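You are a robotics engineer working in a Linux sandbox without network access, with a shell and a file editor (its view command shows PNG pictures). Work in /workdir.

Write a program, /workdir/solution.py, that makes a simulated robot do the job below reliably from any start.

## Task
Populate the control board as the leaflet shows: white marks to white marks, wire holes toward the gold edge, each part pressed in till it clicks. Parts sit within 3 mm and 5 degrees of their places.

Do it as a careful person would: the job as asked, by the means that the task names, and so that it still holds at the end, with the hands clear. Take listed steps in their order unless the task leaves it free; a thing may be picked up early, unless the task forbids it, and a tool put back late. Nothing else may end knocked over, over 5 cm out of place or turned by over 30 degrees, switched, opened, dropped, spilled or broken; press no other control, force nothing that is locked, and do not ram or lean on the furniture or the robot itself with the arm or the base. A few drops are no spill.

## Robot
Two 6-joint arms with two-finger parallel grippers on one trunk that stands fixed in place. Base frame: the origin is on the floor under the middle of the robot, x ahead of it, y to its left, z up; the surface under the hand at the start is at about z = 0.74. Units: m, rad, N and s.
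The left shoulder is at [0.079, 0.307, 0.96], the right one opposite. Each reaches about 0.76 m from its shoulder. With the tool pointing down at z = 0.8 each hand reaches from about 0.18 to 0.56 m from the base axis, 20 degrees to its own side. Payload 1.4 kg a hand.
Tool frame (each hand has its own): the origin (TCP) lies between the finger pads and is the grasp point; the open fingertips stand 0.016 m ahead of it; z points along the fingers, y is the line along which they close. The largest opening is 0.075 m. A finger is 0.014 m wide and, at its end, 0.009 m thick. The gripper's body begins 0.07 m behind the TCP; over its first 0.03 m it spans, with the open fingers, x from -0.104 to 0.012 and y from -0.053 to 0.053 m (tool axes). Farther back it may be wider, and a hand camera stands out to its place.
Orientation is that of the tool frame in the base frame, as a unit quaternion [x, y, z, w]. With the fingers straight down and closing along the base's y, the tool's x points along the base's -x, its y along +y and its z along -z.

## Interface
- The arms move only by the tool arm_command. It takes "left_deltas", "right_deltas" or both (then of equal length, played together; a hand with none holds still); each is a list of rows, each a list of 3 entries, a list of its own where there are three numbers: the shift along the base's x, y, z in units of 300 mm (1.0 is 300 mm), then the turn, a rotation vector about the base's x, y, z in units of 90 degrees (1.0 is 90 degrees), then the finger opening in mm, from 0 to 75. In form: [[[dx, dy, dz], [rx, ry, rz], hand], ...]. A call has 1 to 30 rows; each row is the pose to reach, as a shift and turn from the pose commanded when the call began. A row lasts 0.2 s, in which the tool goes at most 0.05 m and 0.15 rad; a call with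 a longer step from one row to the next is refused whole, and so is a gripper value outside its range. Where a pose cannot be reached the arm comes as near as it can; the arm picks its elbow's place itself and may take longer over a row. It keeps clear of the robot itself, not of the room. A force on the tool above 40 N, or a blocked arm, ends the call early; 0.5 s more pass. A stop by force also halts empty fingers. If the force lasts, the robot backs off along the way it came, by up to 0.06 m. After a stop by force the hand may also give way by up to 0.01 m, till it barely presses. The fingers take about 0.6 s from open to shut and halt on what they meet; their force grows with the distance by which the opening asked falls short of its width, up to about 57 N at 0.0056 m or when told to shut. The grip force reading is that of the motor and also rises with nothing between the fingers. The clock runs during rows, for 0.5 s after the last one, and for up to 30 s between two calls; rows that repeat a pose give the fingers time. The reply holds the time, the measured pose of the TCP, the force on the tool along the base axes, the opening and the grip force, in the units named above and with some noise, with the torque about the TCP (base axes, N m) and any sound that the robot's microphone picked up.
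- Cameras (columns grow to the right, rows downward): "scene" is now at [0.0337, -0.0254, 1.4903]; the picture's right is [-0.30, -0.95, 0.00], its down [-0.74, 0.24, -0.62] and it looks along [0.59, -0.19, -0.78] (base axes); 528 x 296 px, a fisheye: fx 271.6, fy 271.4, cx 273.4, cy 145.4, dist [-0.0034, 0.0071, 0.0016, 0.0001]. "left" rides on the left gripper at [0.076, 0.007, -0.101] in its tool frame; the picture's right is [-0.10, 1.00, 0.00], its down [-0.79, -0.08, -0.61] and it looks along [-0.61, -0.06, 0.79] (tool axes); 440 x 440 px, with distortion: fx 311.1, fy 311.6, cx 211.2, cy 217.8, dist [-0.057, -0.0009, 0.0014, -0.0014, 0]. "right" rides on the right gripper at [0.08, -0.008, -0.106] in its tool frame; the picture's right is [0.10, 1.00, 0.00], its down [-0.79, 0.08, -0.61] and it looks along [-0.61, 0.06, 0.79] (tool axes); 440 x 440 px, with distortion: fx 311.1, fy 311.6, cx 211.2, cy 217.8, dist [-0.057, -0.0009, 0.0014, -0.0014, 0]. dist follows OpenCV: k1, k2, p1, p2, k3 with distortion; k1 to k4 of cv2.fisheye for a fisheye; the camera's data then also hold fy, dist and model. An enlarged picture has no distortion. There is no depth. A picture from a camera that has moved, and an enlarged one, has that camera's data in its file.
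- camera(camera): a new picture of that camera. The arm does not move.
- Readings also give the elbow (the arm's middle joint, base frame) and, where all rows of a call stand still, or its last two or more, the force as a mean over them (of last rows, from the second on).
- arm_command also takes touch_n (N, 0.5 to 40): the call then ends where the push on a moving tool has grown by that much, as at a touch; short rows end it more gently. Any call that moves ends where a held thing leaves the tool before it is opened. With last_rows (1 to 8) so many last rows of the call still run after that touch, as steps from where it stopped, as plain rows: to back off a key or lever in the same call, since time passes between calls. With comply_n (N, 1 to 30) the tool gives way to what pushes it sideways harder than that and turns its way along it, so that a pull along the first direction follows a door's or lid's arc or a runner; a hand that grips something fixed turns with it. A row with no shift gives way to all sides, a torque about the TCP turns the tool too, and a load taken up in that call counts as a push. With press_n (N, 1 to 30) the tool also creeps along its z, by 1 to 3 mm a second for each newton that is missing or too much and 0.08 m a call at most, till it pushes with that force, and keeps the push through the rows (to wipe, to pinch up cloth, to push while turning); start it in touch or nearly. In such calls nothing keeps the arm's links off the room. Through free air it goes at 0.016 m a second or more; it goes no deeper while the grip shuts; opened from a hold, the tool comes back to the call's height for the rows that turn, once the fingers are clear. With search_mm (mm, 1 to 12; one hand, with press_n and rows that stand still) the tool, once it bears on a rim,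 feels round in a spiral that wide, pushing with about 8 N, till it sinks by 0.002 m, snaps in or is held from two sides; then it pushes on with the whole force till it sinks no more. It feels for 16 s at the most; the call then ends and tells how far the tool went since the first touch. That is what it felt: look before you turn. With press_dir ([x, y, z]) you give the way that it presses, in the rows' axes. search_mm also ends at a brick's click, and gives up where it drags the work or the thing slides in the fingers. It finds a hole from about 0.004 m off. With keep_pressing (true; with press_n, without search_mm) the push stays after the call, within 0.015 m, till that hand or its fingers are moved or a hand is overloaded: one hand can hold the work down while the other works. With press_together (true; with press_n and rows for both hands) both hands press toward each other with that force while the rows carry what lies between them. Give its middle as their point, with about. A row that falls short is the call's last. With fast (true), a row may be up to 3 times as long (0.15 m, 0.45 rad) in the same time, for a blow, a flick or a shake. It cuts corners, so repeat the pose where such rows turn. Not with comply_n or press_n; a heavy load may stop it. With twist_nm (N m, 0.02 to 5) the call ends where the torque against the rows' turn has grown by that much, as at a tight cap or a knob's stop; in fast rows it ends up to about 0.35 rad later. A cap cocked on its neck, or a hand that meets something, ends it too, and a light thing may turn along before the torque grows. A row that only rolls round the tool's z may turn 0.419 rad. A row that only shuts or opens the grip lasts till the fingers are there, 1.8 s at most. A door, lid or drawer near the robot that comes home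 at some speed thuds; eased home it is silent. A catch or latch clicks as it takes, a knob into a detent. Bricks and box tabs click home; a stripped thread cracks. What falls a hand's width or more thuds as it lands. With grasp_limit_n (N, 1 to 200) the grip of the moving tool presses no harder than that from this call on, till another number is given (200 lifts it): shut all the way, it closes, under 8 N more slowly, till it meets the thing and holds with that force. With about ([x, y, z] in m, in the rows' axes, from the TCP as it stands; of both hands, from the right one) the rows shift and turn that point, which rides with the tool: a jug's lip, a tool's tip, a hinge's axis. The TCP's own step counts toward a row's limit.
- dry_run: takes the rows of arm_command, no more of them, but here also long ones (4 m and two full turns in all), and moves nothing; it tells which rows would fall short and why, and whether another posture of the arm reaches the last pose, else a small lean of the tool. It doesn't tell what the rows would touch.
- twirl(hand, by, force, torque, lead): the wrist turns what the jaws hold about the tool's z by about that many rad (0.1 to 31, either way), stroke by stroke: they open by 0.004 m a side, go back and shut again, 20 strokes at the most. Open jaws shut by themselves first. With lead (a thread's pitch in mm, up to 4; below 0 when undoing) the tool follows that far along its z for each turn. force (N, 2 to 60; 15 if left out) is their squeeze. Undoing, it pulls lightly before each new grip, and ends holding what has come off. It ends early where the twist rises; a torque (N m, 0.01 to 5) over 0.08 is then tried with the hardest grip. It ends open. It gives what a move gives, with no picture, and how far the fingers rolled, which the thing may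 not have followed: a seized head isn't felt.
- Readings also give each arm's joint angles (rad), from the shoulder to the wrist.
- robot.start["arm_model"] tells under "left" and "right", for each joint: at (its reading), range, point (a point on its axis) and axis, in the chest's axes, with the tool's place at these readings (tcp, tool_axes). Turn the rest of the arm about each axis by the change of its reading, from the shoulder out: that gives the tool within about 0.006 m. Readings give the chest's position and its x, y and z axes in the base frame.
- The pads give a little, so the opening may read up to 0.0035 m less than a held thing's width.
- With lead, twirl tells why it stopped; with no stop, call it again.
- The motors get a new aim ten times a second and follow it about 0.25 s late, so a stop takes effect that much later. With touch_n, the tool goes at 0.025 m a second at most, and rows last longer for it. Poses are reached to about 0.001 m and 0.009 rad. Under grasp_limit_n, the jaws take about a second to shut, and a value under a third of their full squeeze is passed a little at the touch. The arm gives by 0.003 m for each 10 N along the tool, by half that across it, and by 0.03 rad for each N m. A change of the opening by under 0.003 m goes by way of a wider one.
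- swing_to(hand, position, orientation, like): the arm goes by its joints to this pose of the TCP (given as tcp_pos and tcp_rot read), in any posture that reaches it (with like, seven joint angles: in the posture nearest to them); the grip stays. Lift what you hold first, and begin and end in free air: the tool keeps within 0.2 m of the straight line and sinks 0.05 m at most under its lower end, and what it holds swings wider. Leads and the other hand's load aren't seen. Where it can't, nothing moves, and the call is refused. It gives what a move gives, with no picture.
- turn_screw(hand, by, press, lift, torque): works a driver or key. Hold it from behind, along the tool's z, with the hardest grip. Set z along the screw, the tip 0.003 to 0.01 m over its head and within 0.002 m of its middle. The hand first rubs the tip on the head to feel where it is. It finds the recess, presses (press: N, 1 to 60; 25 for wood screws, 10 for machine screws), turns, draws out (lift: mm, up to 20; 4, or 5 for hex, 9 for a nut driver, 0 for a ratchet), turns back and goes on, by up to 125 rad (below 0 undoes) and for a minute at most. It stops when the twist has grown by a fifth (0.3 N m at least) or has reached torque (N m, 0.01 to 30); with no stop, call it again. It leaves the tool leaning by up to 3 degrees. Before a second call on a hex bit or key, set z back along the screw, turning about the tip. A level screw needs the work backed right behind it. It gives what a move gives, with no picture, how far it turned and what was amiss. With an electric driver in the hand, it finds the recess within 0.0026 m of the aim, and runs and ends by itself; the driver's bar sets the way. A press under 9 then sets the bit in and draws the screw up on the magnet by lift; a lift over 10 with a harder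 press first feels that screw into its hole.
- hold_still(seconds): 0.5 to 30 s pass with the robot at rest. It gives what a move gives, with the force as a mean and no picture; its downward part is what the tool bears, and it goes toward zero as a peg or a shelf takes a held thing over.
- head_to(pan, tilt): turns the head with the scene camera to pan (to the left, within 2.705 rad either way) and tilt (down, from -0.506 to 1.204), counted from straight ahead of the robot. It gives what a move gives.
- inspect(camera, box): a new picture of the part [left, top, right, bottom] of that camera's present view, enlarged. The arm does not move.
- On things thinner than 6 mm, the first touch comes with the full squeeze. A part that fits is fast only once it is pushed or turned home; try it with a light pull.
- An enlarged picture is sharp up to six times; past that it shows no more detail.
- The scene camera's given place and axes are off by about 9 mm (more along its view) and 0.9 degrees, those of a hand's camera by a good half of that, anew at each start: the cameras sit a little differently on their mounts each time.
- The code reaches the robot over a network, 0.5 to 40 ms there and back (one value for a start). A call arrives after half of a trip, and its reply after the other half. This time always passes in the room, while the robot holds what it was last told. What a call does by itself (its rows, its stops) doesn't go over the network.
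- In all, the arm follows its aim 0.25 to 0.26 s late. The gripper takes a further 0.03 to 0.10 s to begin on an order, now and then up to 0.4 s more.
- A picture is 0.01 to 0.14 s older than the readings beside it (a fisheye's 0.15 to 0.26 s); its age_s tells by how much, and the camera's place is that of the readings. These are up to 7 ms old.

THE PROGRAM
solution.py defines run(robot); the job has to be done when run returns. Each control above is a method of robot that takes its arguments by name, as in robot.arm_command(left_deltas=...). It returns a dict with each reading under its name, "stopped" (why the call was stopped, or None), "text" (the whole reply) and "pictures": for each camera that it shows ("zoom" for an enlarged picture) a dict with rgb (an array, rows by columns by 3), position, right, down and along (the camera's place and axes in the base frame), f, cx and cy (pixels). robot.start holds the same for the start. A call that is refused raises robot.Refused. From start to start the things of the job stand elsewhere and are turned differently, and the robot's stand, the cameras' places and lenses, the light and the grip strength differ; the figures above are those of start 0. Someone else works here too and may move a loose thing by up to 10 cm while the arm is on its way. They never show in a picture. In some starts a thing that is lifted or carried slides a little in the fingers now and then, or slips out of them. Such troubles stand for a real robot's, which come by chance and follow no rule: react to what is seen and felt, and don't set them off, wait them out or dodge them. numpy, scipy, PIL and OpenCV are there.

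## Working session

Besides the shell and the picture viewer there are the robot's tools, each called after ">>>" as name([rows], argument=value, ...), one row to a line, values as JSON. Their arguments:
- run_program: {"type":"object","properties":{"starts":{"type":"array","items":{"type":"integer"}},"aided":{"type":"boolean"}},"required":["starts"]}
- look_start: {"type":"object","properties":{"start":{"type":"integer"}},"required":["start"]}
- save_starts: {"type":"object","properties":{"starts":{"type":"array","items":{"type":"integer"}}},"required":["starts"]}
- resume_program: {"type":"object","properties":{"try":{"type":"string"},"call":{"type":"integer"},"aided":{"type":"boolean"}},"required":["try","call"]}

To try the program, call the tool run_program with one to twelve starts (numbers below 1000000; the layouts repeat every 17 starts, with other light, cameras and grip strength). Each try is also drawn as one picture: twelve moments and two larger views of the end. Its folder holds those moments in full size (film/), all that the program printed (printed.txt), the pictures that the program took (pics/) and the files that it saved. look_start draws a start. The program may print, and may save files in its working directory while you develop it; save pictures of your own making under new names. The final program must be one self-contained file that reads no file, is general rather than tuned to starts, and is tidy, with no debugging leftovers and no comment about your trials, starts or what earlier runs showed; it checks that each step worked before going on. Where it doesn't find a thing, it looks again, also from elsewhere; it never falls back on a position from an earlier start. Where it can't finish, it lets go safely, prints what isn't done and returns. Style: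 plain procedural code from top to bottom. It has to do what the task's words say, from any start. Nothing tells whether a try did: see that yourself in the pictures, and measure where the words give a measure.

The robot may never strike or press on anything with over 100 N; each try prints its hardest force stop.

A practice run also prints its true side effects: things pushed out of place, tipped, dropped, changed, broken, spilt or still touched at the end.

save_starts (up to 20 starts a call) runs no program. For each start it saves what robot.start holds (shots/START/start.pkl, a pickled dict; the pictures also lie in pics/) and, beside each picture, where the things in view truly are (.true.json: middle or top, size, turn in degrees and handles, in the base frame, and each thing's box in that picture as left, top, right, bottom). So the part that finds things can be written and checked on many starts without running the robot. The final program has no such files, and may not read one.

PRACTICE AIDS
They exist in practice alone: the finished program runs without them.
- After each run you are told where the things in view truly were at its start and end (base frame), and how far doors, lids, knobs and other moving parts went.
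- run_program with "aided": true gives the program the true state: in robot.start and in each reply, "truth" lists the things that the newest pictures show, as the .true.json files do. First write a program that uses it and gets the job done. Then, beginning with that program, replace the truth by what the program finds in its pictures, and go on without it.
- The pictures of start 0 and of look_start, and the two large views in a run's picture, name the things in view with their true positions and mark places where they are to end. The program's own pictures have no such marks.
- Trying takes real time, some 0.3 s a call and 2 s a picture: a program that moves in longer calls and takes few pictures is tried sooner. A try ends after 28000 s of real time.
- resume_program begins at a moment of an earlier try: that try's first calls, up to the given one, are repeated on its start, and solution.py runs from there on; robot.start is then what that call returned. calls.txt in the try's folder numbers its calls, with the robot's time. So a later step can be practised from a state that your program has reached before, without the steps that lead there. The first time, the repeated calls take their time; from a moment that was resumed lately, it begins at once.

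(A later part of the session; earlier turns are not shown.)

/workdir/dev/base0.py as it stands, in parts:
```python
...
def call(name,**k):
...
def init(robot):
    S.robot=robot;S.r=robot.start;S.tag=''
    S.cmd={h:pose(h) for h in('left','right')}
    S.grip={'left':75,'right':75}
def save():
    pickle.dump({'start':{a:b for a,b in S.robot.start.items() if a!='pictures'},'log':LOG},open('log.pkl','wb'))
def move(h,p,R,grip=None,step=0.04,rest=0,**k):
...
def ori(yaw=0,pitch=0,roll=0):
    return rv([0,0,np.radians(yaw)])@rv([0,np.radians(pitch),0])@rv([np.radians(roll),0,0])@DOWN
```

View /workdir/tmp/b.png

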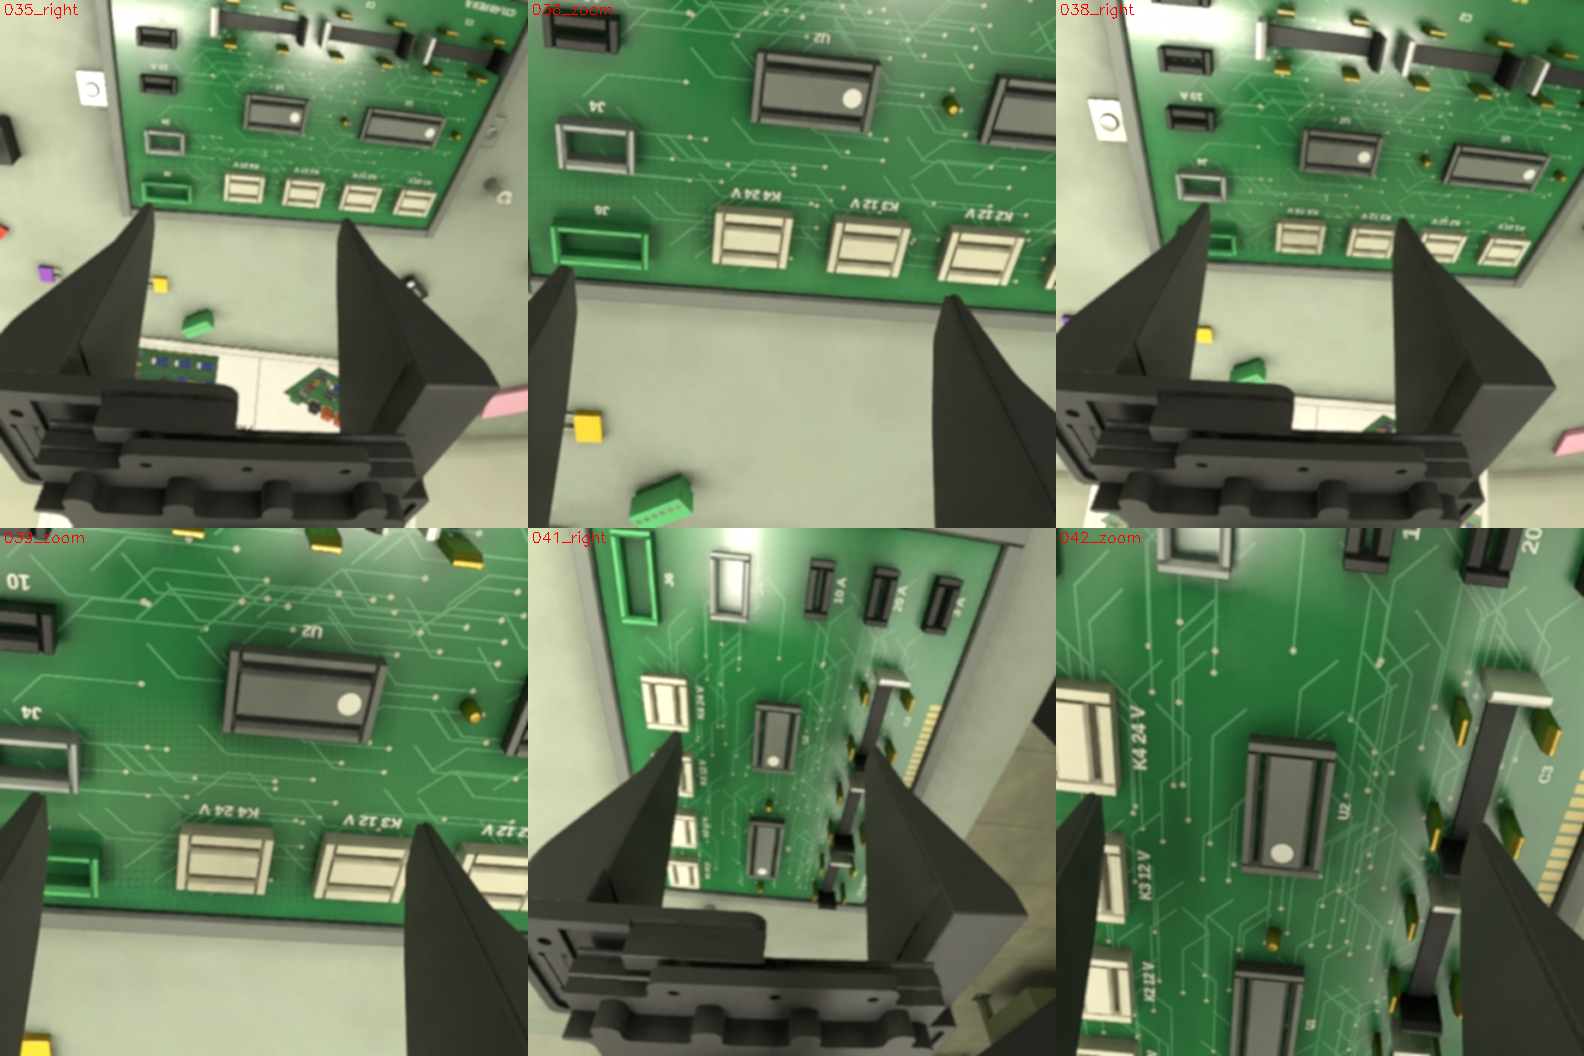

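View /workdir/tmp/a.png

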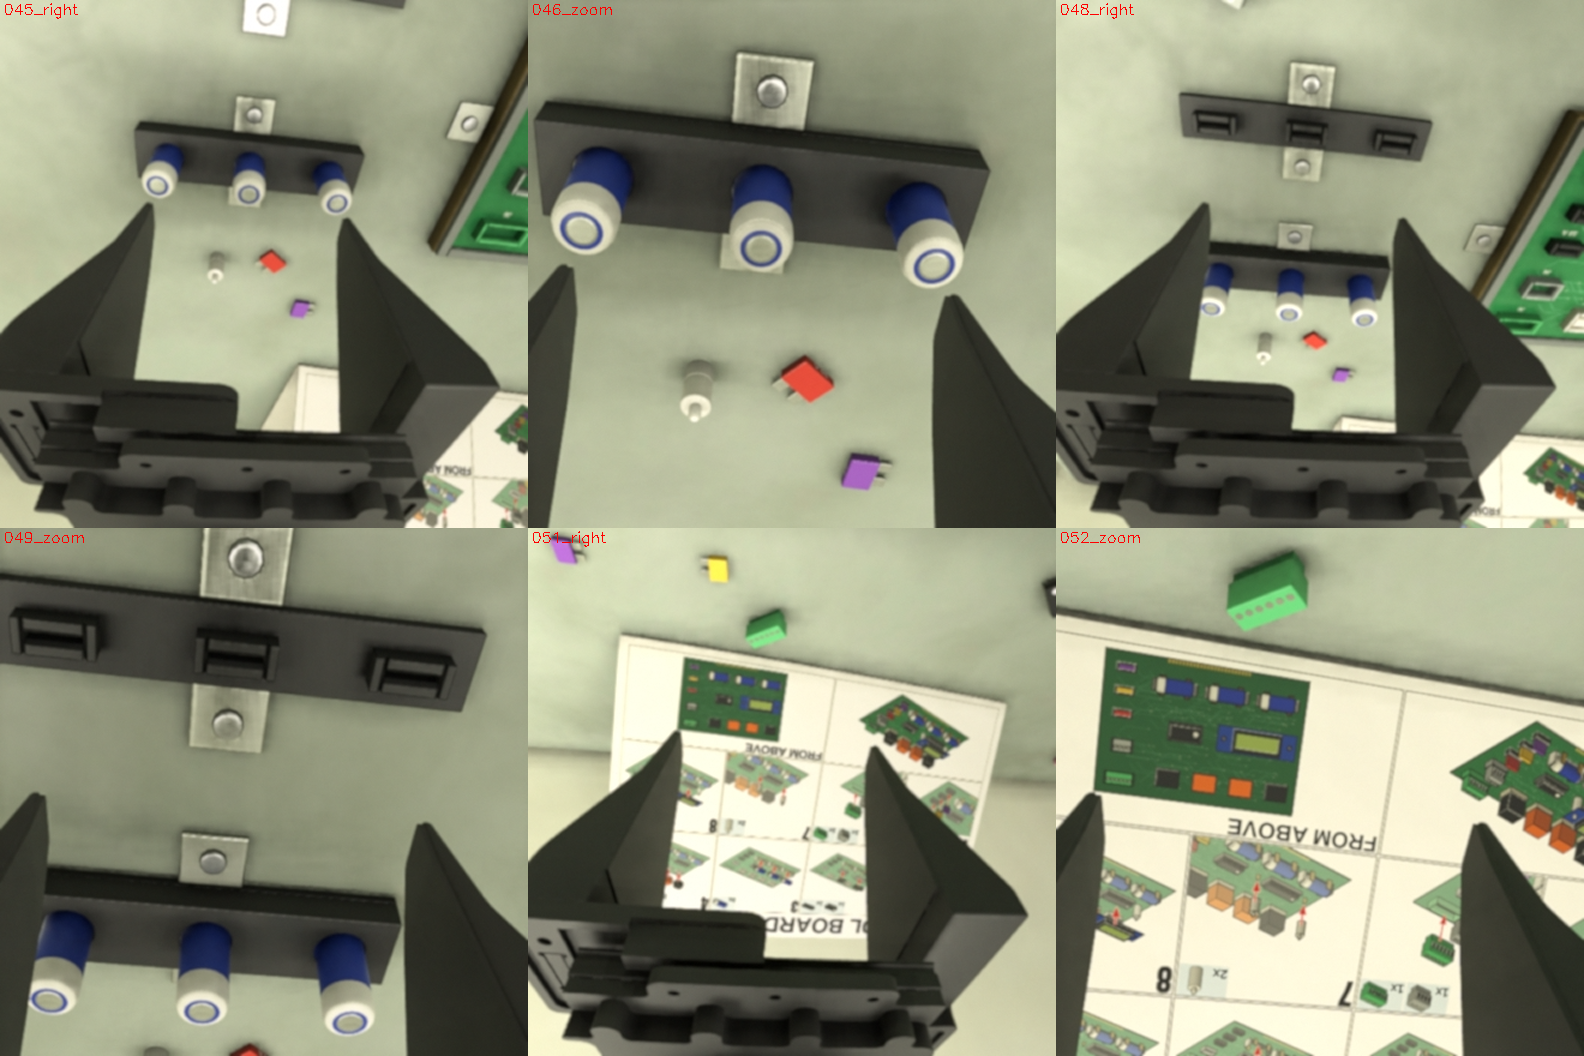

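```bash
cd /workdir; cat > dev/kin0.py <<'E'
import pickle,numpy as np
from scipy.spatial.transform import Rotation as Rot
np.set_printoptions(precision=4,suppress=True,linewidth=200)
L=pickle.load(open('runs/004_start15/log.pkl','rb'))
def rv(v): return Rot.from_rotvec(v).as_matrix()
def fk(m,q):
    R=np.eye(3);t=np.zeros(3);pts=[];ax=[]
    for i in range(7):
        a=np.array(m['axis'][i]);p=np.array(m['point'][i])
        pts.append(R@p+t);ax.append(R@a)
        if i==2: continue
        Ri=rv(a/np.linalg.norm(a)*(q[i]-m['at'][i]))
        t=R@(p-Ri@p)+t;R=R@Ri
    return R@np.array(m['tcp'])+t,R@np.array(m['tool_axes']).T,np.array(pts),np.array(ax)
for h in('left','right'):
    m=L['start']['arm_model'][h]
    p,R,pts,ax=fk(m,[0,0,0,np.pi/2,np.pi/2,np.pi/2,0])
    print(h,p,R,pts,ax,sep='\n')
    for e in L['log']:
        if e['name']=='arm_command' and h+'_deltas' in e['args']:
            p,R,_,_=fk(m,e[h+'_joint angles'])
            print(e[h+'_joint angles'],(p+[0,0,0.96]-e[h+'_tcp_pos'])*1e3,np.degrees(Rot.from_matrix(R@Rot.from_quat(e[h+'_tcp_rot']).as_matrix().T).as_rotvec()))
for e in L['log']:
    if e['name']=='arm_command': print([l for l in e['text'].split('\n') if 'allow' in l or 'reach' in l])
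print(L['log'][3]['text'],L['log'][3]['pics'], L['log'][2].keys())
E
python3 dev/kin0.py
```

```text
left
[0.281  0.3    0.0837]
[[-1.      0.0001  0.0001]
 [ 0.0001  1.      0.    ]
 [-0.      0.     -1.    ]]
[[ 0.06    0.3    -0.0409]
 [ 0.08    0.3     0.    ]
 [ 0.08    0.3     0.    ]
 [ 0.08    0.3     0.264 ]
 [ 0.325   0.3     0.324 ]
 [ 0.3645  0.3     0.25  ]
 [ 0.325   0.3     0.2147]]
[[ 0.      0.     -1.    ]
 [ 0.      1.      0.    ]
 [ 0.      0.      0.    ]
 [ 0.      1.      0.    ]
 [ 0.      1.      0.    ]
 [ 1.     -0.      0.0001]
 [-0.0001 -0.      1.    ]]
[0.506, 0.808, 0.0, 0.798, 1.524, 1.567, 0.503] [ 0.649  -0.1591  1.3363] [-0.0527  0.0933  0.0507]
[0.438, 0.813, 0.0, 1.124, 1.183, 1.569, 0.442] [-0.056  -0.4913 -0.5996] [-0.0465  0.0667 -0.0065]
[0.614, 1.227, 0.0, 0.351, 1.545, 1.567, 0.609] [ 0.3724 -0.2049  0.0341] [ 0.0124 -0.1786 -0.0627]
[0.613, 1.23, 0.0, 0.349, 1.546, 1.567, 0.609] [-0.4576  0.4653  0.1064] [-0.0362 -0.0846 -0.0061]
[0.4, 0.824, 0.0, 1.166, 1.155, 1.571, 0.405] [ 0.6252 -0.9549  0.7724] [-0.0261 -0.0579  0.1672]
[0.396, 0.925, 0.0, 1.009, 1.529, 1.436, 0.375] [0.8373 0.7699 0.3966] [ 0.0371  0.1028 -0.0777]
[0.414, 0.948, 0.0, 0.976, 1.536, 1.428, 0.389] [ 1.1059 -0.2079  0.2733] [-0.0246  0.007  -0.1175]
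[0.469, 0.435, 0.0, 1.81, 0.838, 1.422, -1.091] [ 0.2839  0.2708 -0.1847] [-0.0273 -0.062   0.0435]
[0.442, 0.433, 0.0, 1.815, 0.745, 1.501, -0.346] [0.1538 0.1617 0.7584] [-0.0976 -0.1465 -0.0307]
[-0.976, 0.283, 0.0, 1.595, 1.171, 1.433, -0.967] [-0.1619  0.9226 -0.5586] [0.0307 0.0167 0.1471]
right
[ 0.281  -0.3     0.0837]
[[-1.     -0.0001  0.0001]
 [-0.0001  1.     -0.0001]
 [-0.0002 -0.0001 -1.    ]]
[[ 0.06   -0.3    -0.0409]
 [ 0.08   -0.3    -0.    ]
 [ 0.08   -0.3    -0.    ]
 [ 0.08   -0.3     0.264 ]
 [ 0.325  -0.3     0.324 ]
 [ 0.3645 -0.3     0.25  ]
 [ 0.325  -0.3     0.2147]]
[[ 0.      0.      1.    ]
 [-0.0001  1.      0.    ]
 [ 0.      0.      0.    ]
 [-0.0001  1.      0.    ]
 [-0.0001  1.     -0.    ]
 [-1.0001 -0.0001 -0.0001]
 [ 0.0001 -0.0001 -1.    ]]
[0.476, 0.88, 0.0, 0.869, 1.382, 1.562, 0.471] [ 0.5824  0.4527 -0.394 ] [0.0348 0.0212 0.0676]
[0.476, 0.904, 0.0, 1.08, 1.14, 1.562, 0.473] [ 0.3083 -0.9631  0.2854] [-0.0112  0.1233  0.07  ]
[0.6, 0.873, 0.0, 1.197, 1.091, 1.567, -0.965] [-1.0856  1.4471 -0.4715] [-0.0462 -0.0244 -0.0021]
[-0.024, 0.752, 0.0, 1.265, 1.138, 1.571, -0.031] [0.1964 0.6387 0.6202] [ 0.002  -0.0431 -0.0498]
[-0.026, 0.483, 0.0, 1.789, 0.883, 1.571, -0.03] [-0.198  -0.0751 -0.7908] [0.0032 0.0715 0.1221]
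[0.419, 0.75, 0.0, 1.045, 0.859, 1.772, 0.365] [-0.1182 -0.0089  0.2504] [-0.0645  0.0734  0.0862]
['left hand out of reach, approached as far as the arm can: row 10 (row 10: joint 4 at its end (1 is at the shoulder); short by 0.011 m and 0.0 rad)', "left joints allow a turn about the tool's z of: [0.175, -1.571]"]
["left joints allow a turn about the tool's z of: [2.618, -1.571]"]
['left hand out of reach, approached as far as the arm can: row 3 (row 3: joint 4 at its end (1 is at the shoulder); short by 0.017 m and 0.0 rad)', "left joints allow a turn about the tool's z of: [0.0, -1.396]"]
['left hand out of reach, approached as far as the arm can: row 1 (row 1: joint 4 at its end (1 is at the shoulder); short by 0.028 m and 0.0 rad)', "left joints allow a turn about the tool's z of: [0.0, -1.396]"]
["left joints allow a turn about the tool's z of: [2.443, -1.571]"]
['left hand out of reach, approached as far as the arm can: row 3 (row 3: joint 4 at its end (1 is at the shoulder); short by 0.003 m and 0.035 rad)', "left joints allow a turn about the tool's z of: [2.443, -1.745]"]
['left hand out of reach, approached as far as the arm can: row 1 (row 1: joint 4 at its end (1 is at the shoulder); short by 0.022 m and 0.0 rad)', "left joints allow a turn about the tool's z of: [0.175, -1.571]"]
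["left joints allow a turn about the tool's z of: [0.873, -3.316]"]
["left joints allow a turn about the tool's z of: [1.745, -2.443]"]
["left joints allow a turn about the tool's z of: [1.047, -3.142]"]
["right joints allow a turn about the tool's z of: [1.571, -2.618]"]
["right joints allow a turn about the tool's z of: [1.571, -2.618]"]
["right joints allow a turn about the tool's z of: [3.142, -1.047]"]
["right joints allow a turn about the tool's z of: [2.094, -2.094]"]
["right joints allow a turn about the tool's z of: [2.094, -2.094]"]
["right joints allow a turn about the tool's z of: [1.571, -2.443]"]
0.93 times; it has an f, cx and cy of its own {'zoom': {'position': array([0.3378, 0.085 , 1.0563]), 'right': array([ 0.1022,  0.9948, -0.0071]), 'down': array([ 0.7811, -0.0758,  0.6198]), 'along': array([ 0.616 , -0.0689, -0.7847]), 'f': 288.9, 'cx': 209.2, 'cy': 218.7, 'age_s': 0.052}} dict_keys(['stopped', 'text', 'taken', 'pics', 'name', 'args', 'real', 'n', 'tag', 'cmd'])
```

```bash
cd /workdir; cat >> dev/base0.py <<'E'
SIDE={'left':1,'right':-1}
LO=np.array([-2.583,-1.536,0.035,-1.536,0.035,-2.059]);HI=np.array([3.019,2.059,3.054,1.536,3.107,2.059])
def ik(h,p,R):
    s=SIDE[h]
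    w=np.array(p)-0.1663*R[:,2]-0.044*R[:,0]-[0.06,0.3*s,0.96]
    a=np.arctan2(w[1],w[0]);T=rv([0,0,-a])@R
    b=np.arctan2(-T[0,2],-T[2,2])
    U=rv([0,-b,0])@T
    c=np.arctan2(U[1,2],-U[2,2])
    V=rv([-c,0,0])@U
    d=np.arctan2(-V[1,0],-V[0,0])
    r=np.hypot(w[0],w[1])-0.02+0.074*np.sin(b);z=w[2]+0.074*np.cos(b)
    L=np.hypot(0.245,0.06);D=np.hypot(r,z)
    k=(D*D-0.264**2-L*L)/(2*0.264*L)
    if abs(k)>1: return None
    e=np.arccos(k)
    q2=np.arctan2(r,z)-np.arctan2(L*np.sin(e),0.264+L*np.cos(e))
    q3=e+np.arctan2(0.06,0.245)
    return np.array([-s*a,q2,q3,np.pi+b-q2-q3,np.pi/2+s*c,s*d])
def margin(h,p,R):
    q=ik(h,p,R)
    return -1 if q is None else min((q-LO).min(),(HI-q).min())
def fisheye_px(pic,P):
    d=np.array(P)-pic['position'];x,y,z=d@pic['right'],d@pic['down'],d@pic['along']
    r=np.hypot(x,y);t=np.arctan2(r,z)
    return pic['cx']+pic['f']*t*x/r,pic['cy']+pic['f']*t*y/r
def zoom_scene(pic,P,half=44):
    u,v=fisheye_px(pic,P)
    u=np.clip(u,half,528-half);v=np.clip(v,half,296-half)
    return call('inspect',camera='scene',box=[int(u-half),int(v-half),int(u-half)+2*half,int(v-half)+2*half])
E
python3 - <<'E'
exec(open('/workdir/dev/base0.py').read())
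np.set_printoptions(precision=3,suppress=True,linewidth=200)
L=pickle.load(open('/workdir/runs/004_start15/log.pkl','rb'))
for e in L['log']:
    if e['name']=='arm_command':
      for h in SIDE:
        if h+'_deltas' in e['args']:
            print(h,ik(h,e[h+'_tcp_pos'],Rot.from_quat(e[h+'_tcp_rot']).as_matrix())-np.delete(e[h+'_joint angles'],2))
for z in (0.75,0.8,0.85,0.9):
  for yaw in (0,-90):
    print('z',z,'yaw',yaw)
    for x in np.arange(0.66,0.17,-0.04):
        print('%.2f'%x,' '.join('%5.2f'%margin('left',[x,y,z],ori(yaw)) if margin('left',[x,y,z],ori(yaw))>0 else '   . ' for y in np.arange(0.55,-0.21,-0.05)))
E
cat dev/base0.py > solution.py; cat >> solution.py <<'E'
def run(robot):
    init(robot)
    for h in SIDE: move(h,[0.12,SIDE[h]*0.56,1.0],ori(SIDE[h]*75))
    call('head_to',pan=0.0,tilt=1.0)
    pic=call('camera',camera='scene')['pictures']['scene']
    g=pic['rgb'].astype(int);m=((g[...,1]-g[...,0]>25)&(g[...,1]-g[...,2]>15)).astype(np.uint8)
    m=cv2.morphologyEx(m,cv2.MORPH_CLOSE,np.ones((7,7)))
    n,lab,st,ce=cv2.connectedComponentsWithStats(m);u,v=ce[1+st[1:,4].argmax()]
    call('inspect',camera='scene',box=[int(u-52),int(v-52),int(u+52),int(v+52)])
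    for x in (0.31,0.57):
        for y in (0.4,0.135,-0.135,-0.4): zoom_scene(pic,[x,y,0.74],48)
    zoom_scene(pic,[0.76,-0.05,0.85],60)
    save()
E
```

```text
left [ 0.001 -0.008  0.019 -0.012  0.002  0.   ]
left [-0.001 -0.002  0.001  0.     0.001 -0.001]
left [-0.001  0.003 -0.005  0.005 -0.002  0.   ]
Traceback (most recent call last):
  File "<stdin>", line 8, in <module>
TypeError: unsupported operand type(s) for -: 'NoneType' and 'float'
```

>>> run_program(starts=[0,1,2,3,4,5,6,7,8], aided=true)

```text
start 0: the program ran to its end; ended at 7 s after 14 calls; force stops 0; side effects: none; picture: runs/005_start0/film.png
truly, at the start (base frame, m): long chip middle [0.458, 0.138, 0.745], turned -133.0 degrees; short chip middle [0.516, 0.279, 0.745], turned 51.0 degrees; round blue capacitor middle [0.43, -0.26, 0.767], turned -144.0 degrees; round blue capacitor middle [0.43, -0.31, 0.767], turned -144.0 degrees; round blue capacitor middle [0.43, -0.36, 0.767], turned -144.0 degrees; black plug-in relay middle [0.598, 0.236, 0.755], turned 19.0 degrees; orange plug-in relay middle [0.397, 0.422, 0.755], turned -130.0 degrees; orange plug-in relay middle [0.551, 0.113, 0.755], turned -134.0 degrees; black plug-in relay middle [0.273, 0.051, 0.755], turned -54.0 degrees; red plug-in fuse middle [0.354, -0.254, 0.743], turned -169.0 degrees; yellow plug-in fuse middle [0.279, -0.006, 0.743], turned -101.0 degrees; purple plug-in fuse middle [0.277, -0.253, 0.743], turned -62.0 degrees; green terminal plug middle [0.371, -0.435, 0.751], turned -12.0 degrees; grey terminal plug middle [0.556, -0.238, 0.751], turned -143.0 degrees; white spacer middle [0.35, -0.214, 0.754], turned -135.0 degrees; display module middle [0.421, 0.218, 0.745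], turned 164.0 degrees
truly, at the end (base frame, m): long chip middle [0.458, 0.138, 0.745], turned -133.0 degrees; short chip middle [0.516, 0.279, 0.745], turned 51.0 degrees; round blue capacitor middle [0.43, -0.26, 0.767], turned -144.0 degrees; round blue capacitor middle [0.43, -0.31, 0.767], turned -144.0 degrees; round blue capacitor middle [0.43, -0.36, 0.767], turned -144.0 degrees; black plug-in relay middle [0.598, 0.236, 0.755], turned 19.0 degrees; orange plug-in relay middle [0.397, 0.422, 0.755], turned -130.0 degrees; orange plug-in relay middle [0.551, 0.113, 0.755], turned -134.0 degrees; black plug-in relay middle [0.273, 0.051, 0.755], turned -54.0 degrees; green terminal plug middle [0.371, -0.435, 0.751], turned -12.0 degrees; white spacer middle [0.596, -0.066, 0.754], turned 139.0 degrees; display module middle [0.421, 0.218, 0.745], turned 164.0 degrees
left cmd [0.12 0.56 1.  ] err mm [-0.1 -1.1  1.1] deg [ 0.3  0.2 -0.5] F [-0.5, -2.7, -1.8] None [] 1.02
right cmd [ 0.12 -0.56  1.  ] err mm [ 1.4 -0.9 -1.5] deg [-0.4  0.3  0.4] F [0.3, 2.8, -1.8] None [] 0.87

start 1: the program ran to its end; ended at 7 s after 14 calls; force stops 0; side effects: none; picture: runs/005_start1/film.png
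truly, at the start (base frame, m): long chip middle [0.53, 0.379, 0.745], turned -142.0 degrees; short chip middle [0.45, 0.243, 0.745], turned -149.0 degrees; round blue capacitor middle [0.48, -0.16, 0.767], turned -144.0 degrees; round blue capacitor middle [0.48, -0.21, 0.767], turned -144.0 degrees; round blue capacitor middle [0.48, -0.26, 0.767], turned -144.0 degrees; black plug-in relay middle [0.409, 0.305, 0.755], turned 15.0 degrees; orange plug-in relay middle [0.462, 0.311, 0.755], turned -162.0 degrees; orange plug-in relay middle [0.507, 0.222, 0.755], turned 20.0 degrees; black plug-in relay middle [0.552, 0.435, 0.755], turned -13.0 degrees; yellow plug-in fuse middle [0.319, 0.055, 0.743], turned 3.0 degrees; purple plug-in fuse middle [0.348, -0.392, 0.743], turned -151.0 degrees; green terminal plug middle [0.624, -0.228, 0.751], turned -125.0 degrees; grey terminal plug middle [0.604, -0.143, 0.751], turned 178.0 degrees; white spacer middle [0.481, 0.374, 0.754], turned -159.0 degrees; white spacer middle [0.602, 0.024, 0.754], turned -32.0 degrees; display module middle [0.603, 0.232, 0.745], turned 7.0 degrees
truly, at the end (base frame, m): long chip middle [0.53, 0.379, 0.745], turned -142.0 degrees; short chip middle [0.45, 0.243, 0.745], turned -149.0 degrees; round blue capacitor middle [0.48, -0.16, 0.767], turned -144.0 degrees; round blue capacitor middle [0.48, -0.21, 0.767], turned -144.0 degrees; round blue capacitor middle [0.48, -0.26, 0.767], turned -144.0 degrees; black plug-in relay middle [0.409, 0.305, 0.755], turned 15.0 degrees; orange plug-in relay middle [0.462, 0.311, 0.755], turned -162.0 degrees; orange plug-in relay middle [0.507, 0.222, 0.755], turned 20.0 degrees; black plug-in relay middle [0.552, 0.435, 0.755],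 turned -13.0 degrees; red plug-in fuse middle [0.681, -0.239, 0.743], turned 112.0 degrees; yellow plug-in fuse middle [0.319, 0.055, 0.743], turned 3.0 degrees; green terminal plug middle [0.624, -0.228, 0.751], turned -125.0 degrees; grey terminal plug middle [0.604, -0.143, 0.751], turned 178.0 degrees; white spacer middle [0.481, 0.374, 0.754], turned -159.0 degrees; white spacer middle [0.602, 0.024, 0.754], turned -32.0 degrees; display module middle [0.603, 0.232, 0.745], turned 7.0 degrees
left cmd [0.12 0.56 1.  ] err mm [-2.4 -2.2 -1.6] deg [ 0.6 -0.2 -0.1] F [-0.7, -1.5, -0.9] None [] 1.03
right cmd [ 0.12 -0.56  1.  ] err mm [-1.3  2.7  1.8] deg [0.3 0.2 0.5] F [0.2, 2.7, -2.0] None [] 0.8

start 2: the program ran to its end; ended at 8 s after 14 calls; force stops 0; side effects: none; picture: runs/005_start2/film.png
truly, at the start (base frame, m): long chip middle [0.559, 0.241, 0.745], turned -89.0 degrees; short chip middle [0.263, 0.441, 0.745], turned -18.0 degrees; round blue capacitor middle [0.43, -0.21, 0.767], turned -144.0 degrees; round blue capacitor middle [0.43, -0.26, 0.767], turned -144.0 degrees; round blue capacitor middle [0.43, -0.31, 0.767], turned -144.0 degrees; black plug-in relay middle [0.412, 0.38, 0.755], turned 41.0 degrees; orange plug-in relay middle [0.279, 0.278, 0.755], turned 55.0 degrees; orange plug-in relay middle [0.664, 0.228, 0.755], turned -60.0 degrees; black plug-in relay middle [0.302, 0.366, 0.755], turned 34.0 degrees; red plug-in fuse middle [0.354, -0.16, 0.743], turned 97.0 degrees; yellow plug-in fuse middle [0.29, -0.169, 0.743], turned 77.0 degrees; green terminal plug middle [0.543, -0.138, 0.751], turned 105.0 degrees; grey terminal plug middle [0.442, -0.376, 0.751], turned 9.0 degrees; white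 spacer middle [0.574, -0.219, 0.754], turned -127.0 degrees; white spacer middle [0.522, 0.088, 0.754], turned 43.0 degrees; display module middle [0.382, 0.27, 0.745], turned 65.0 degrees
truly, at the end (base frame, m): long chip middle [0.559, 0.241, 0.745], turned -89.0 degrees; short chip middle [0.263, 0.441, 0.745], turned -18.0 degrees; round blue capacitor middle [0.43, -0.21, 0.767], turned -144.0 degrees; round blue capacitor middle [0.43, -0.26, 0.767], turned -144.0 degrees; round blue capacitor middle [0.43, -0.31, 0.767], turned -144.0 degrees; black plug-in relay middle [0.412, 0.38, 0.755], turned 41.0 degrees; orange plug-in relay middle [0.279, 0.278, 0.755], turned 55.0 degrees; orange plug-in relay middle [0.664, 0.228, 0.755], turned -60.0 degrees; black plug-in relay middle [0.302, 0.366, 0.755], turned 34.0 degrees; red plug-in fuse middle [0.354, -0.16, 0.743], turned 97.0 degrees; green terminal plug middle [0.543, -0.138, 0.751], turned 105.0 degrees; grey terminal plug middle [0.442, -0.376, 0.751], turned 9.0 degrees; white spacer middle [0.574, -0.219, 0.754], turned -127.0 degrees; white spacer middle [0.522, 0.088, 0.754], turned 43.0 degrees; display module middle [0.382, 0.27, 0.745], turned 65.0 degrees
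left cmd [0.12 0.56 1.  ] err mm [-1.3 -1.3 -0.6] deg [ 0.5 -0.1  0. ] F [-1.4, -2.8, -1.7] None [] 1.06
right cmd [ 0.12 -0.56  1.  ] err mm [-0.6  0.9  0. ] deg [-0.3  0.   0.4] F [-1.0, 2.2, -1.5] None [] 0.95

start 3: the program ran to its end; ended at 7 s after 14 calls; force stops 0; side effects: none; picture: runs/005_start3/film.png
truly, at the start (base frame, m): long chip middle [0.348, 0.223, 0.745], turned -39.0 degrees; short chip middle [0.349, 0.393, 0.745], turned 177.0 degrees; round blue capacitor middle [0.48, -0.21, 0.767], turned -144.0 degrees; round blue capacitor middle [0.48, -0.26, 0.767], turned -144.0 degrees; round blue capacitor middle [0.48, -0.31, 0.767], turned -144.0 degrees; black plug-in relay middle [0.662, 0.138, 0.755], turned 72.0 degrees; orange plug-in relay middle [0.52, 0.28, 0.755], turned 111.0 degrees; orange plug-in relay middle [0.583, 0.123, 0.755], turned 120.0 degrees; black plug-in relay middle [0.602, -0.048, 0.755], turned 1.0 degrees; red plug-in fuse middle [0.411, -0.413, 0.743], turned -173.0 degrees; yellow plug-in fuse middle [0.427, -0.175, 0.743], turned -98.0 degrees; purple plug-in fuse middle [0.349, -0.429, 0.743], turned -151.0 degrees; green terminal plug middle [0.64, -0.22, 0.751], turned 95.0 degrees; white spacer middle [0.65, -0.153, 0.754], turned -93.0 degrees; white spacer middle [0.519, -0.165, 0.754], turned -106.0 degrees; display module middle [0.559, 0.433, 0.745], turned -55.0 degrees
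truly, at the end (base frame, m): long chip middle [0.348, 0.223, 0.745], turned -39.0 degrees; short chip middle [0.349, 0.393, 0.745], turned 177.0 degrees; round blue capacitor middle [0.48, -0.21, 0.767], turned -144.0 degrees; round blue capacitor middle [0.48, -0.26, 0.767], turned -144.0 degrees; round blue capacitor middle [0.48, -0.31, 0.767], turned -144.0 degrees; black plug-in relay middle [0.662, 0.138, 0.755], turned 72.0 degrees; orange plug-in relay middle [0.52, 0.28, 0.755], turned 111.0 degrees; orange plug-in relay middle [0.583, 0.123, 0.755], turned 120.0 degrees; black plug-in relay middle [0.602, -0.048, 0.755], turned 1.0 degrees; yellow plug-in fuse middle [0.427, -0.175, 0.743], turned -98.0 degrees; purple plug-in fuse middle [0.349, -0.429, 0.743], turned -151.0 degrees; green terminal plug middle [0.64, -0.22, 0.751], turned 95.0 degrees; white spacer middle [0.65, -0.153, 0.754], turned -93.0 degrees; white spacer middle [0.519, -0.165, 0.754], turned -106.0 degrees; display module middle [0.559, 0.433, 0.745], turned -55.0 degrees
left cmd [0.12 0.56 1.  ] err mm [-0.5 -1.4 -0.1] deg [ 0.1  0.5 -0.2] F [-0.6, -3.2, -1.3] None [] 1.07
right cmd [ 0.12 -0.56  1.  ] err mm [-0.4 -0.4  1.6] deg [0.  0.  0.4] F [-0.2, 2.5, -1.5] None [] 0.89

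start 4: the program ran to its end; ended at 7 s after 14 calls; force stops 0; side effects: none; picture: runs/005_start4/film.png
truly, at the start (base frame, m): long chip middle [0.454, 0.29, 0.745], turned -99.0 degrees; short chip middle [0.511, 0.374, 0.745], turned -44.0 degrees; round blue capacitor middle [0.48, -0.16, 0.767], turned -144.0 degrees; round blue capacitor middle [0.48, -0.21, 0.767], turned -144.0 degrees; round blue capacitor middle [0.48, -0.26, 0.767], turned -144.0 degrees; black plug-in relay middle [0.41, 0.396, 0.755], turned -144.0 degrees; orange plug-in relay middle [0.506, 0.279, 0.755], turned 39.0 degrees; orange plug-in relay middle [0.345, 0.255, 0.755], turned 27.0 degrees; red plug-in fuse middle [0.494, -0.356, 0.743], turned 98.0 degrees; yellow plug-in fuse middle [0.432, -0.123, 0.743], turned 109.0 degrees; purple plug-in fuse middle [0.642, -0.108, 0.743], turned -153.0 degrees; green terminal plug middle [0.315, -0.003, 0.751], turned 147.0 degrees; grey terminal plug middle [0.322, -0.331, 0.751], turned -139.0 degrees; white spacer middle [0.548, -0.114, 0.754], turned -162.0 degrees; white spacer middle [0.397, 0.314, 0.754], turned -115.0 degrees; display module middle [0.624, 0.163, 0.745], turned -125.0 degrees
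truly, at the end (base frame, m): long chip middle [0.454, 0.29, 0.745], turned -99.0 degrees; short chip middle [0.511, 0.374, 0.745], turned -44.0 degrees; round blue capacitor middle [0.48, -0.16, 0.767], turned -144.0 degrees; round blue capacitor middle [0.48, -0.21, 0.767], turned -144.0 degrees; round blue capacitor middle [0.48, -0.26, 0.767], turned -144.0 degrees; black plug-in relay middle [0.41, 0.396, 0.755], turned -144.0 degrees; orange plug-in relay middle [0.506, 0.279, 0.755], turned 39.0 degrees; orange plug-in relay middle [0.345, 0.255, 0.755], turned 27.0 degrees; black plug-in relay middle [0.661, 0.402, 0.755], turned -38.0 degrees; yellow plug-in fuse middle [0.432, -0.123, 0.743], turned 109.0 degrees; purple plug-in fuse middle [0.642, -0.108, 0.743], turned -153.0 degrees; green terminal plug middle [0.315, -0.003, 0.751], turned 147.0 degrees; grey terminal plug middle [0.322, -0.331, 0.751], turned -139.0 degrees; white spacer middle [0.548, -0.114, 0.754], turned -162.0 degrees; white spacer middle [0.397, 0.314, 0.754], turned -115.0 degrees; display module middle [0.624, 0.163, 0.745], turned -125.0 degrees
left cmd [0.12 0.56 1.  ] err mm [-1.4 -0.9  1. ] deg [ 0.6  0.  -0.1] F [-0.4, -3.2, -1.9] None [] 0.98
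right cmd [ 0.12 -0.56  1.  ] err mm [1.7 3.8 2.8] deg [-0.2  0.1  0.1] F [-1.5, 4.0, -1.6] None [] 1.07

start 5: the program ran to its end; ended at 8 s after 14 calls; force stops 0; side effects: none; picture: runs/005_start5/film.png
truly, at the start (base frame, m): long chip middle [0.33, 0.318, 0.745], turned 79.0 degrees; short chip middle [0.283, 0.283, 0.745], turned 129.0 degrees; round blue capacitor middle [0.43, -0.16, 0.767], turned -144.0 degrees; round blue capacitor middle [0.43, -0.21, 0.767], turned -144.0 degrees; round blue capacitor middle [0.43, -0.26, 0.767], turned -144.0 degrees; black plug-in relay middle [0.454, 0.253, 0.755], turned -150.0 degrees; orange plug-in relay middle [0.472, 0.337, 0.755], turned -127.0 degrees; orange plug-in relay middle [0.377, 0.262, 0.755], turned -46.0 degrees; black plug-in relay middle [0.426, 0.392, 0.755], turned -100.0 degrees; red plug-in fuse middle [0.617, -0.197, 0.743], turned -46.0 degrees; yellow plug-in fuse middle [0.299, -0.313, 0.743], turned -37.0 degrees; purple plug-in fuse middle [0.257, -0.175, 0.743], turned -25.0 degrees; green terminal plug middle [0.263, -0.108, 0.751], turned -25.0 degrees; grey terminal plug middle [0.566, -0.074, 0.751], turned 31.0 degrees; white spacer middle [0.379, -0.133, 0.754], turned 135.0 degrees; white spacer middle [0.522, -0.11, 0.754], turned 118.0 degrees
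truly, at the end (base frame, m): long chip middle [0.33, 0.318, 0.745], turned 79.0 degrees; short chip middle [0.283, 0.283, 0.745], turned 129.0 degrees; round blue capacitor middle [0.43, -0.16, 0.767], turned -144.0 degrees; round blue capacitor middle [0.43, -0.21, 0.767], turned -144.0 degrees; round blue capacitor middle [0.43, -0.26, 0.767], turned -144.0 degrees; black plug-in relay middle [0.454, 0.253, 0.755], turned -150.0 degrees; orange plug-in relay middle [0.472, 0.337, 0.755], turned -127.0 degrees; orange plug-in relay middle [0.377, 0.262, 0.755], turned -46.0 degrees; black plug-in relay middle [0.426, 0.392, 0.755], turned -100.0 degrees; red plug-in fuse middle [0.617, -0.197, 0.743], turned -46.0 degrees; green terminal plug middle [0.263, -0.108, 0.751], turned -25.0 degrees; grey terminal plug middle [0.566, -0.074, 0.751], turned 31.0 degrees; white spacer middle [0.379, -0.133, 0.754], turned 135.0 degrees; white spacer middle [0.522, -0.11, 0.754], turned 118.0 degrees; display module middle [0.568, 0.126, 0.745], turned 44.0 degrees
left cmd [0.12 0.56 1.  ] err mm [-0.8 -0.3  0.1] deg [ 0.2 -0.  -0.4] F [0.1, -3.3, -1.6] None [] 0.94
right cmd [ 0.12 -0.56  1.  ] err mm [ 1.5  0.5 -0.1] deg [-0.2 -0.   0.1] F [-1.4, 3.2, -1.8] None [] 1.03

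start 6: the program ran to its end; ended at 8 s after 14 calls; force stops 0; side effects: none; picture: runs/005_start6/film.png
truly, at the start (base frame, m): long chip middle [0.429, 0.459, 0.745], turned -145.0 degrees; short chip middle [0.261, 0.429, 0.745], turned -34.0 degrees; round blue capacitor middle [0.38, -0.11, 0.767], turned -144.0 degrees; round blue capacitor middle [0.38, -0.16, 0.767], turned -144.0 degrees; round blue capacitor middle [0.38, -0.21, 0.767], turned -144.0 degrees; black plug-in relay middle [0.244, 0.322, 0.755], turned -75.0 degrees; orange plug-in relay middle [0.537, 0.508, 0.755], turned 77.0 degrees; black plug-in relay middle [0.545, 0.228, 0.755], turned 7.0 degrees; red plug-in fuse middle [0.223, -0.067, 0.743], turned -164.0 degrees; yellow plug-in fuse middle [0.205, 0.006, 0.743], turned 100.0 degrees; purple plug-in fuse middle [0.247, -0.202, 0.743], turned -61.0 degrees; green terminal plug middle [0.536, -0.001, 0.751], turned -86.0 degrees; grey terminal plug middle [0.218, -0.245, 0.751], turned -81.0 degrees; white spacer middle [0.392, -0.065, 0.754], turned -77.0 degrees; white spacer middle [0.421, -0.25, 0.754], turned 81.0 degrees; display module middle [0.478, 0.359, 0.745], turned -102.0 degrees
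truly, at the end (base frame, m): long chip middle [0.429, 0.459, 0.745], turned -145.0 degrees; short chip middle [0.261, 0.429, 0.745], turned -34.0 degrees; round blue capacitor middle [0.38, -0.11, 0.767], turned -144.0 degrees; round blue capacitor middle [0.38, -0.16, 0.767], turned -144.0 degrees; round blue capacitor middle [0.38, -0.21, 0.767], turned -144.0 degrees; black plug-in relay middle [0.244, 0.322, 0.755], turned -75.0 degrees; orange plug-in relay middle [0.537, 0.508, 0.755], turned 77.0 degrees; orange plug-in relay middle [0.639, 0.35, 0.755], turned -122.0 degrees; black plug-in relay middle [0.545, 0.228, 0.755], turned 7.0 degrees; red plug-in fuse middle [0.223, -0.067, 0.743], turned -164.0 degrees; yellow plug-in fuse middle [0.205, 0.006, 0.743], turned 100.0 degrees; green terminal plug middle [0.536, -0.001, 0.751], turned -86.0 degrees; grey terminal plug middle [0.218, -0.245, 0.751], turned -81.0 degrees; white spacer middle [0.392, -0.065, 0.754], turned -77.0 degrees; display module middle [0.478, 0.359, 0.745], turned -102.0 degrees
left cmd [0.12 0.56 1.  ] err mm [-0.1 -0.3  1.1] deg [ 0.2  0.3 -0.5] F [0.0, -0.9, -0.1] None [] 1.14
right cmd [ 0.12 -0.56  1.  ] err mm [0.3 1.9 0.7] deg [-0.2 -0.   0.4] F [-0.6, 2.1, -2.5] None [] 1.12

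start 7: the program ran to its end; ended at 8 s after 14 calls; force stops 0; side effects: none; picture: runs/005_start7/film.png
truly, at the start (base frame, m): long chip middle [0.458, 0.326, 0.745], turned -180.0 degrees; short chip middle [0.536, 0.28, 0.745], turned 95.0 degrees; round blue capacitor middle [0.48, -0.26, 0.767], turned -144.0 degrees; round blue capacitor middle [0.48, -0.31, 0.767], turned -144.0 degrees; round blue capacitor middle [0.48, -0.36, 0.767], turned -144.0 degrees; orange plug-in relay middle [0.323, 0.016, 0.755], turned -62.0 degrees; orange plug-in relay middle [0.634, -0.124, 0.755], turned 95.0 degrees; black plug-in relay middle [0.392, 0.227, 0.755], turned -178.0 degrees; yellow plug-in fuse middle [0.429, -0.23, 0.743], turned 110.0 degrees; purple plug-in fuse middle [0.574, -0.1, 0.743], turned 107.0 degrees; green terminal plug middle [0.576, -0.337, 0.751], turned -158.0 degrees; display module middle [0.601, 0.038, 0.745], turned -68.0 degrees; control board middle [0.44, -0.03, 0.763], turned -90.0 degrees
truly, at the end (base frame, m): long chip middle [0.458, 0.326, 0.745], turned -180.0 degrees; short chip middle [0.536, 0.28, 0.745], turned 95.0 degrees; round blue capacitor middle [0.48, -0.26, 0.767], turned -144.0 degrees; round blue capacitor middle [0.48, -0.31, 0.767], turned -144.0 degrees; round blue capacitor middle [0.48, -0.36, 0.767], turned -144.0 degrees; black plug-in relay middle [0.448, 0.183, 0.755], turned 3.0 degrees; orange plug-in relay middle [0.323, 0.016, 0.755], turned -62.0 degrees; orange plug-in relay middle [0.634, -0.124, 0.755], turned 95.0 degrees; black plug-in relay middle [0.392, 0.227, 0.755], turned -178.0 degrees; red plug-in fuse middle [0.626, -0.223, 0.743], turned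 78.0 degrees; yellow plug-in fuse middle [0.429, -0.23, 0.743], turned 110.0 degrees; purple plug-in fuse middle [0.574, -0.1, 0.743], turned 107.0 degrees; green terminal plug middle [0.576, -0.337, 0.751], turned -158.0 degrees; grey terminal plug middle [0.594, -0.151, 0.751], turned -14.0 degrees; white spacer middle [0.588, -0.189, 0.754], turned 123.0 degrees; display module middle [0.601, 0.038, 0.745], turned -68.0 degrees
left cmd [0.12 0.56 1.  ] err mm [ 2.7 -2.4 -0.2] deg [-0.  -0.2 -0. ] F [-0.8, -2.9, -2.6] None [] 1.09
right cmd [ 0.12 -0.56  1.  ] err mm [-0.4  1.8 -0.1] deg [-0.3  0.1  0.8] F [-0.4, 3.2, -0.3] None [] 0.82

start 8: the program ran to its end; ended at 7 s after 14 calls; force stops 0; side effects: none; picture: runs/005_start8/film.png
truly, at the start (base frame, m): long chip middle [0.654, 0.113, 0.745], turned -1.0 degrees; short chip middle [0.401, 0.349, 0.745], turned 88.0 degrees; round blue capacitor middle [0.53, -0.11, 0.767], turned -144.0 degrees; round blue capacitor middle [0.53, -0.16, 0.767], turned -144.0 degrees; round blue capacitor middle [0.53, -0.21, 0.767], turned -144.0 degrees; black plug-in relay middle [0.416, 0.419, 0.755], turned -152.0 degrees; orange plug-in relay middle [0.466, 0.459, 0.755], turned -168.0 degrees; black plug-in relay middle [0.518, 0.356, 0.755], turned -164.0 degrees; purple plug-in fuse middle [0.628, 0.056, 0.743], turned 1.0 degrees; green terminal plug middle [0.474, -0.214, 0.751], turned 150.0 degrees; grey terminal plug middle [0.493, -0.269, 0.751], turned -15.0 degrees; white spacer middle [0.551, -0.063, 0.754], turned 116.0 degrees; white spacer middle [0.373, -0.055, 0.754], turned -143.0 degrees; display module middle [0.549, 0.415, 0.745], turned -168.0 degrees; control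 board middle [0.49, 0.12, 0.763], turned -90.0 degrees
truly, at the end (base frame, m): long chip middle [0.654, 0.113, 0.745], turned -1.0 degrees; short chip middle [0.401, 0.349, 0.745], turned 88.0 degrees; round blue capacitor middle [0.53, -0.11, 0.767], turned -144.0 degrees; round blue capacitor middle [0.53, -0.16, 0.767], turned -144.0 degrees; round blue capacitor middle [0.53, -0.21, 0.767], turned -144.0 degrees; black plug-in relay middle [0.416, 0.419, 0.755], turned -152.0 degrees; orange plug-in relay middle [0.591, 0.517, 0.755], turned -154.0 degrees; orange plug-in relay middle [0.466, 0.459, 0.755], turned -168.0 degrees; black plug-in relay middle [0.518, 0.356, 0.755], turned -164.0 degrees; red plug-in fuse middle [0.585, -0.112, 0.743], turned -161.0 degrees; yellow plug-in fuse middle [0.628, -0.24, 0.743], turned 63.0 degrees; purple plug-in fuse middle [0.628, 0.056, 0.743], turned 1.0 degrees; green terminal plug middle [0.474, -0.214, 0.751], turned 150.0 degrees; grey terminal plug middle [0.493, -0.269, 0.751], turned -15.0 degrees; white spacer middle [0.373, -0.055, 0.754], turned -143.0 degrees; display module middle [0.549, 0.415, 0.745], turned -168.0 degrees
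left cmd [0.12 0.56 1.  ] err mm [-2.6 -0.1 -0.8] deg [ 0.3 -0.  -0.4] F [-0.8, -3.5, -2.1] None [] 1.08
right cmd [ 0.12 -0.56  1.  ] err mm [-1.1  0.9  0.5] deg [-0.1  0.2  0.3] F [-0.6, 2.5, -1.5] None [] 0.82
```

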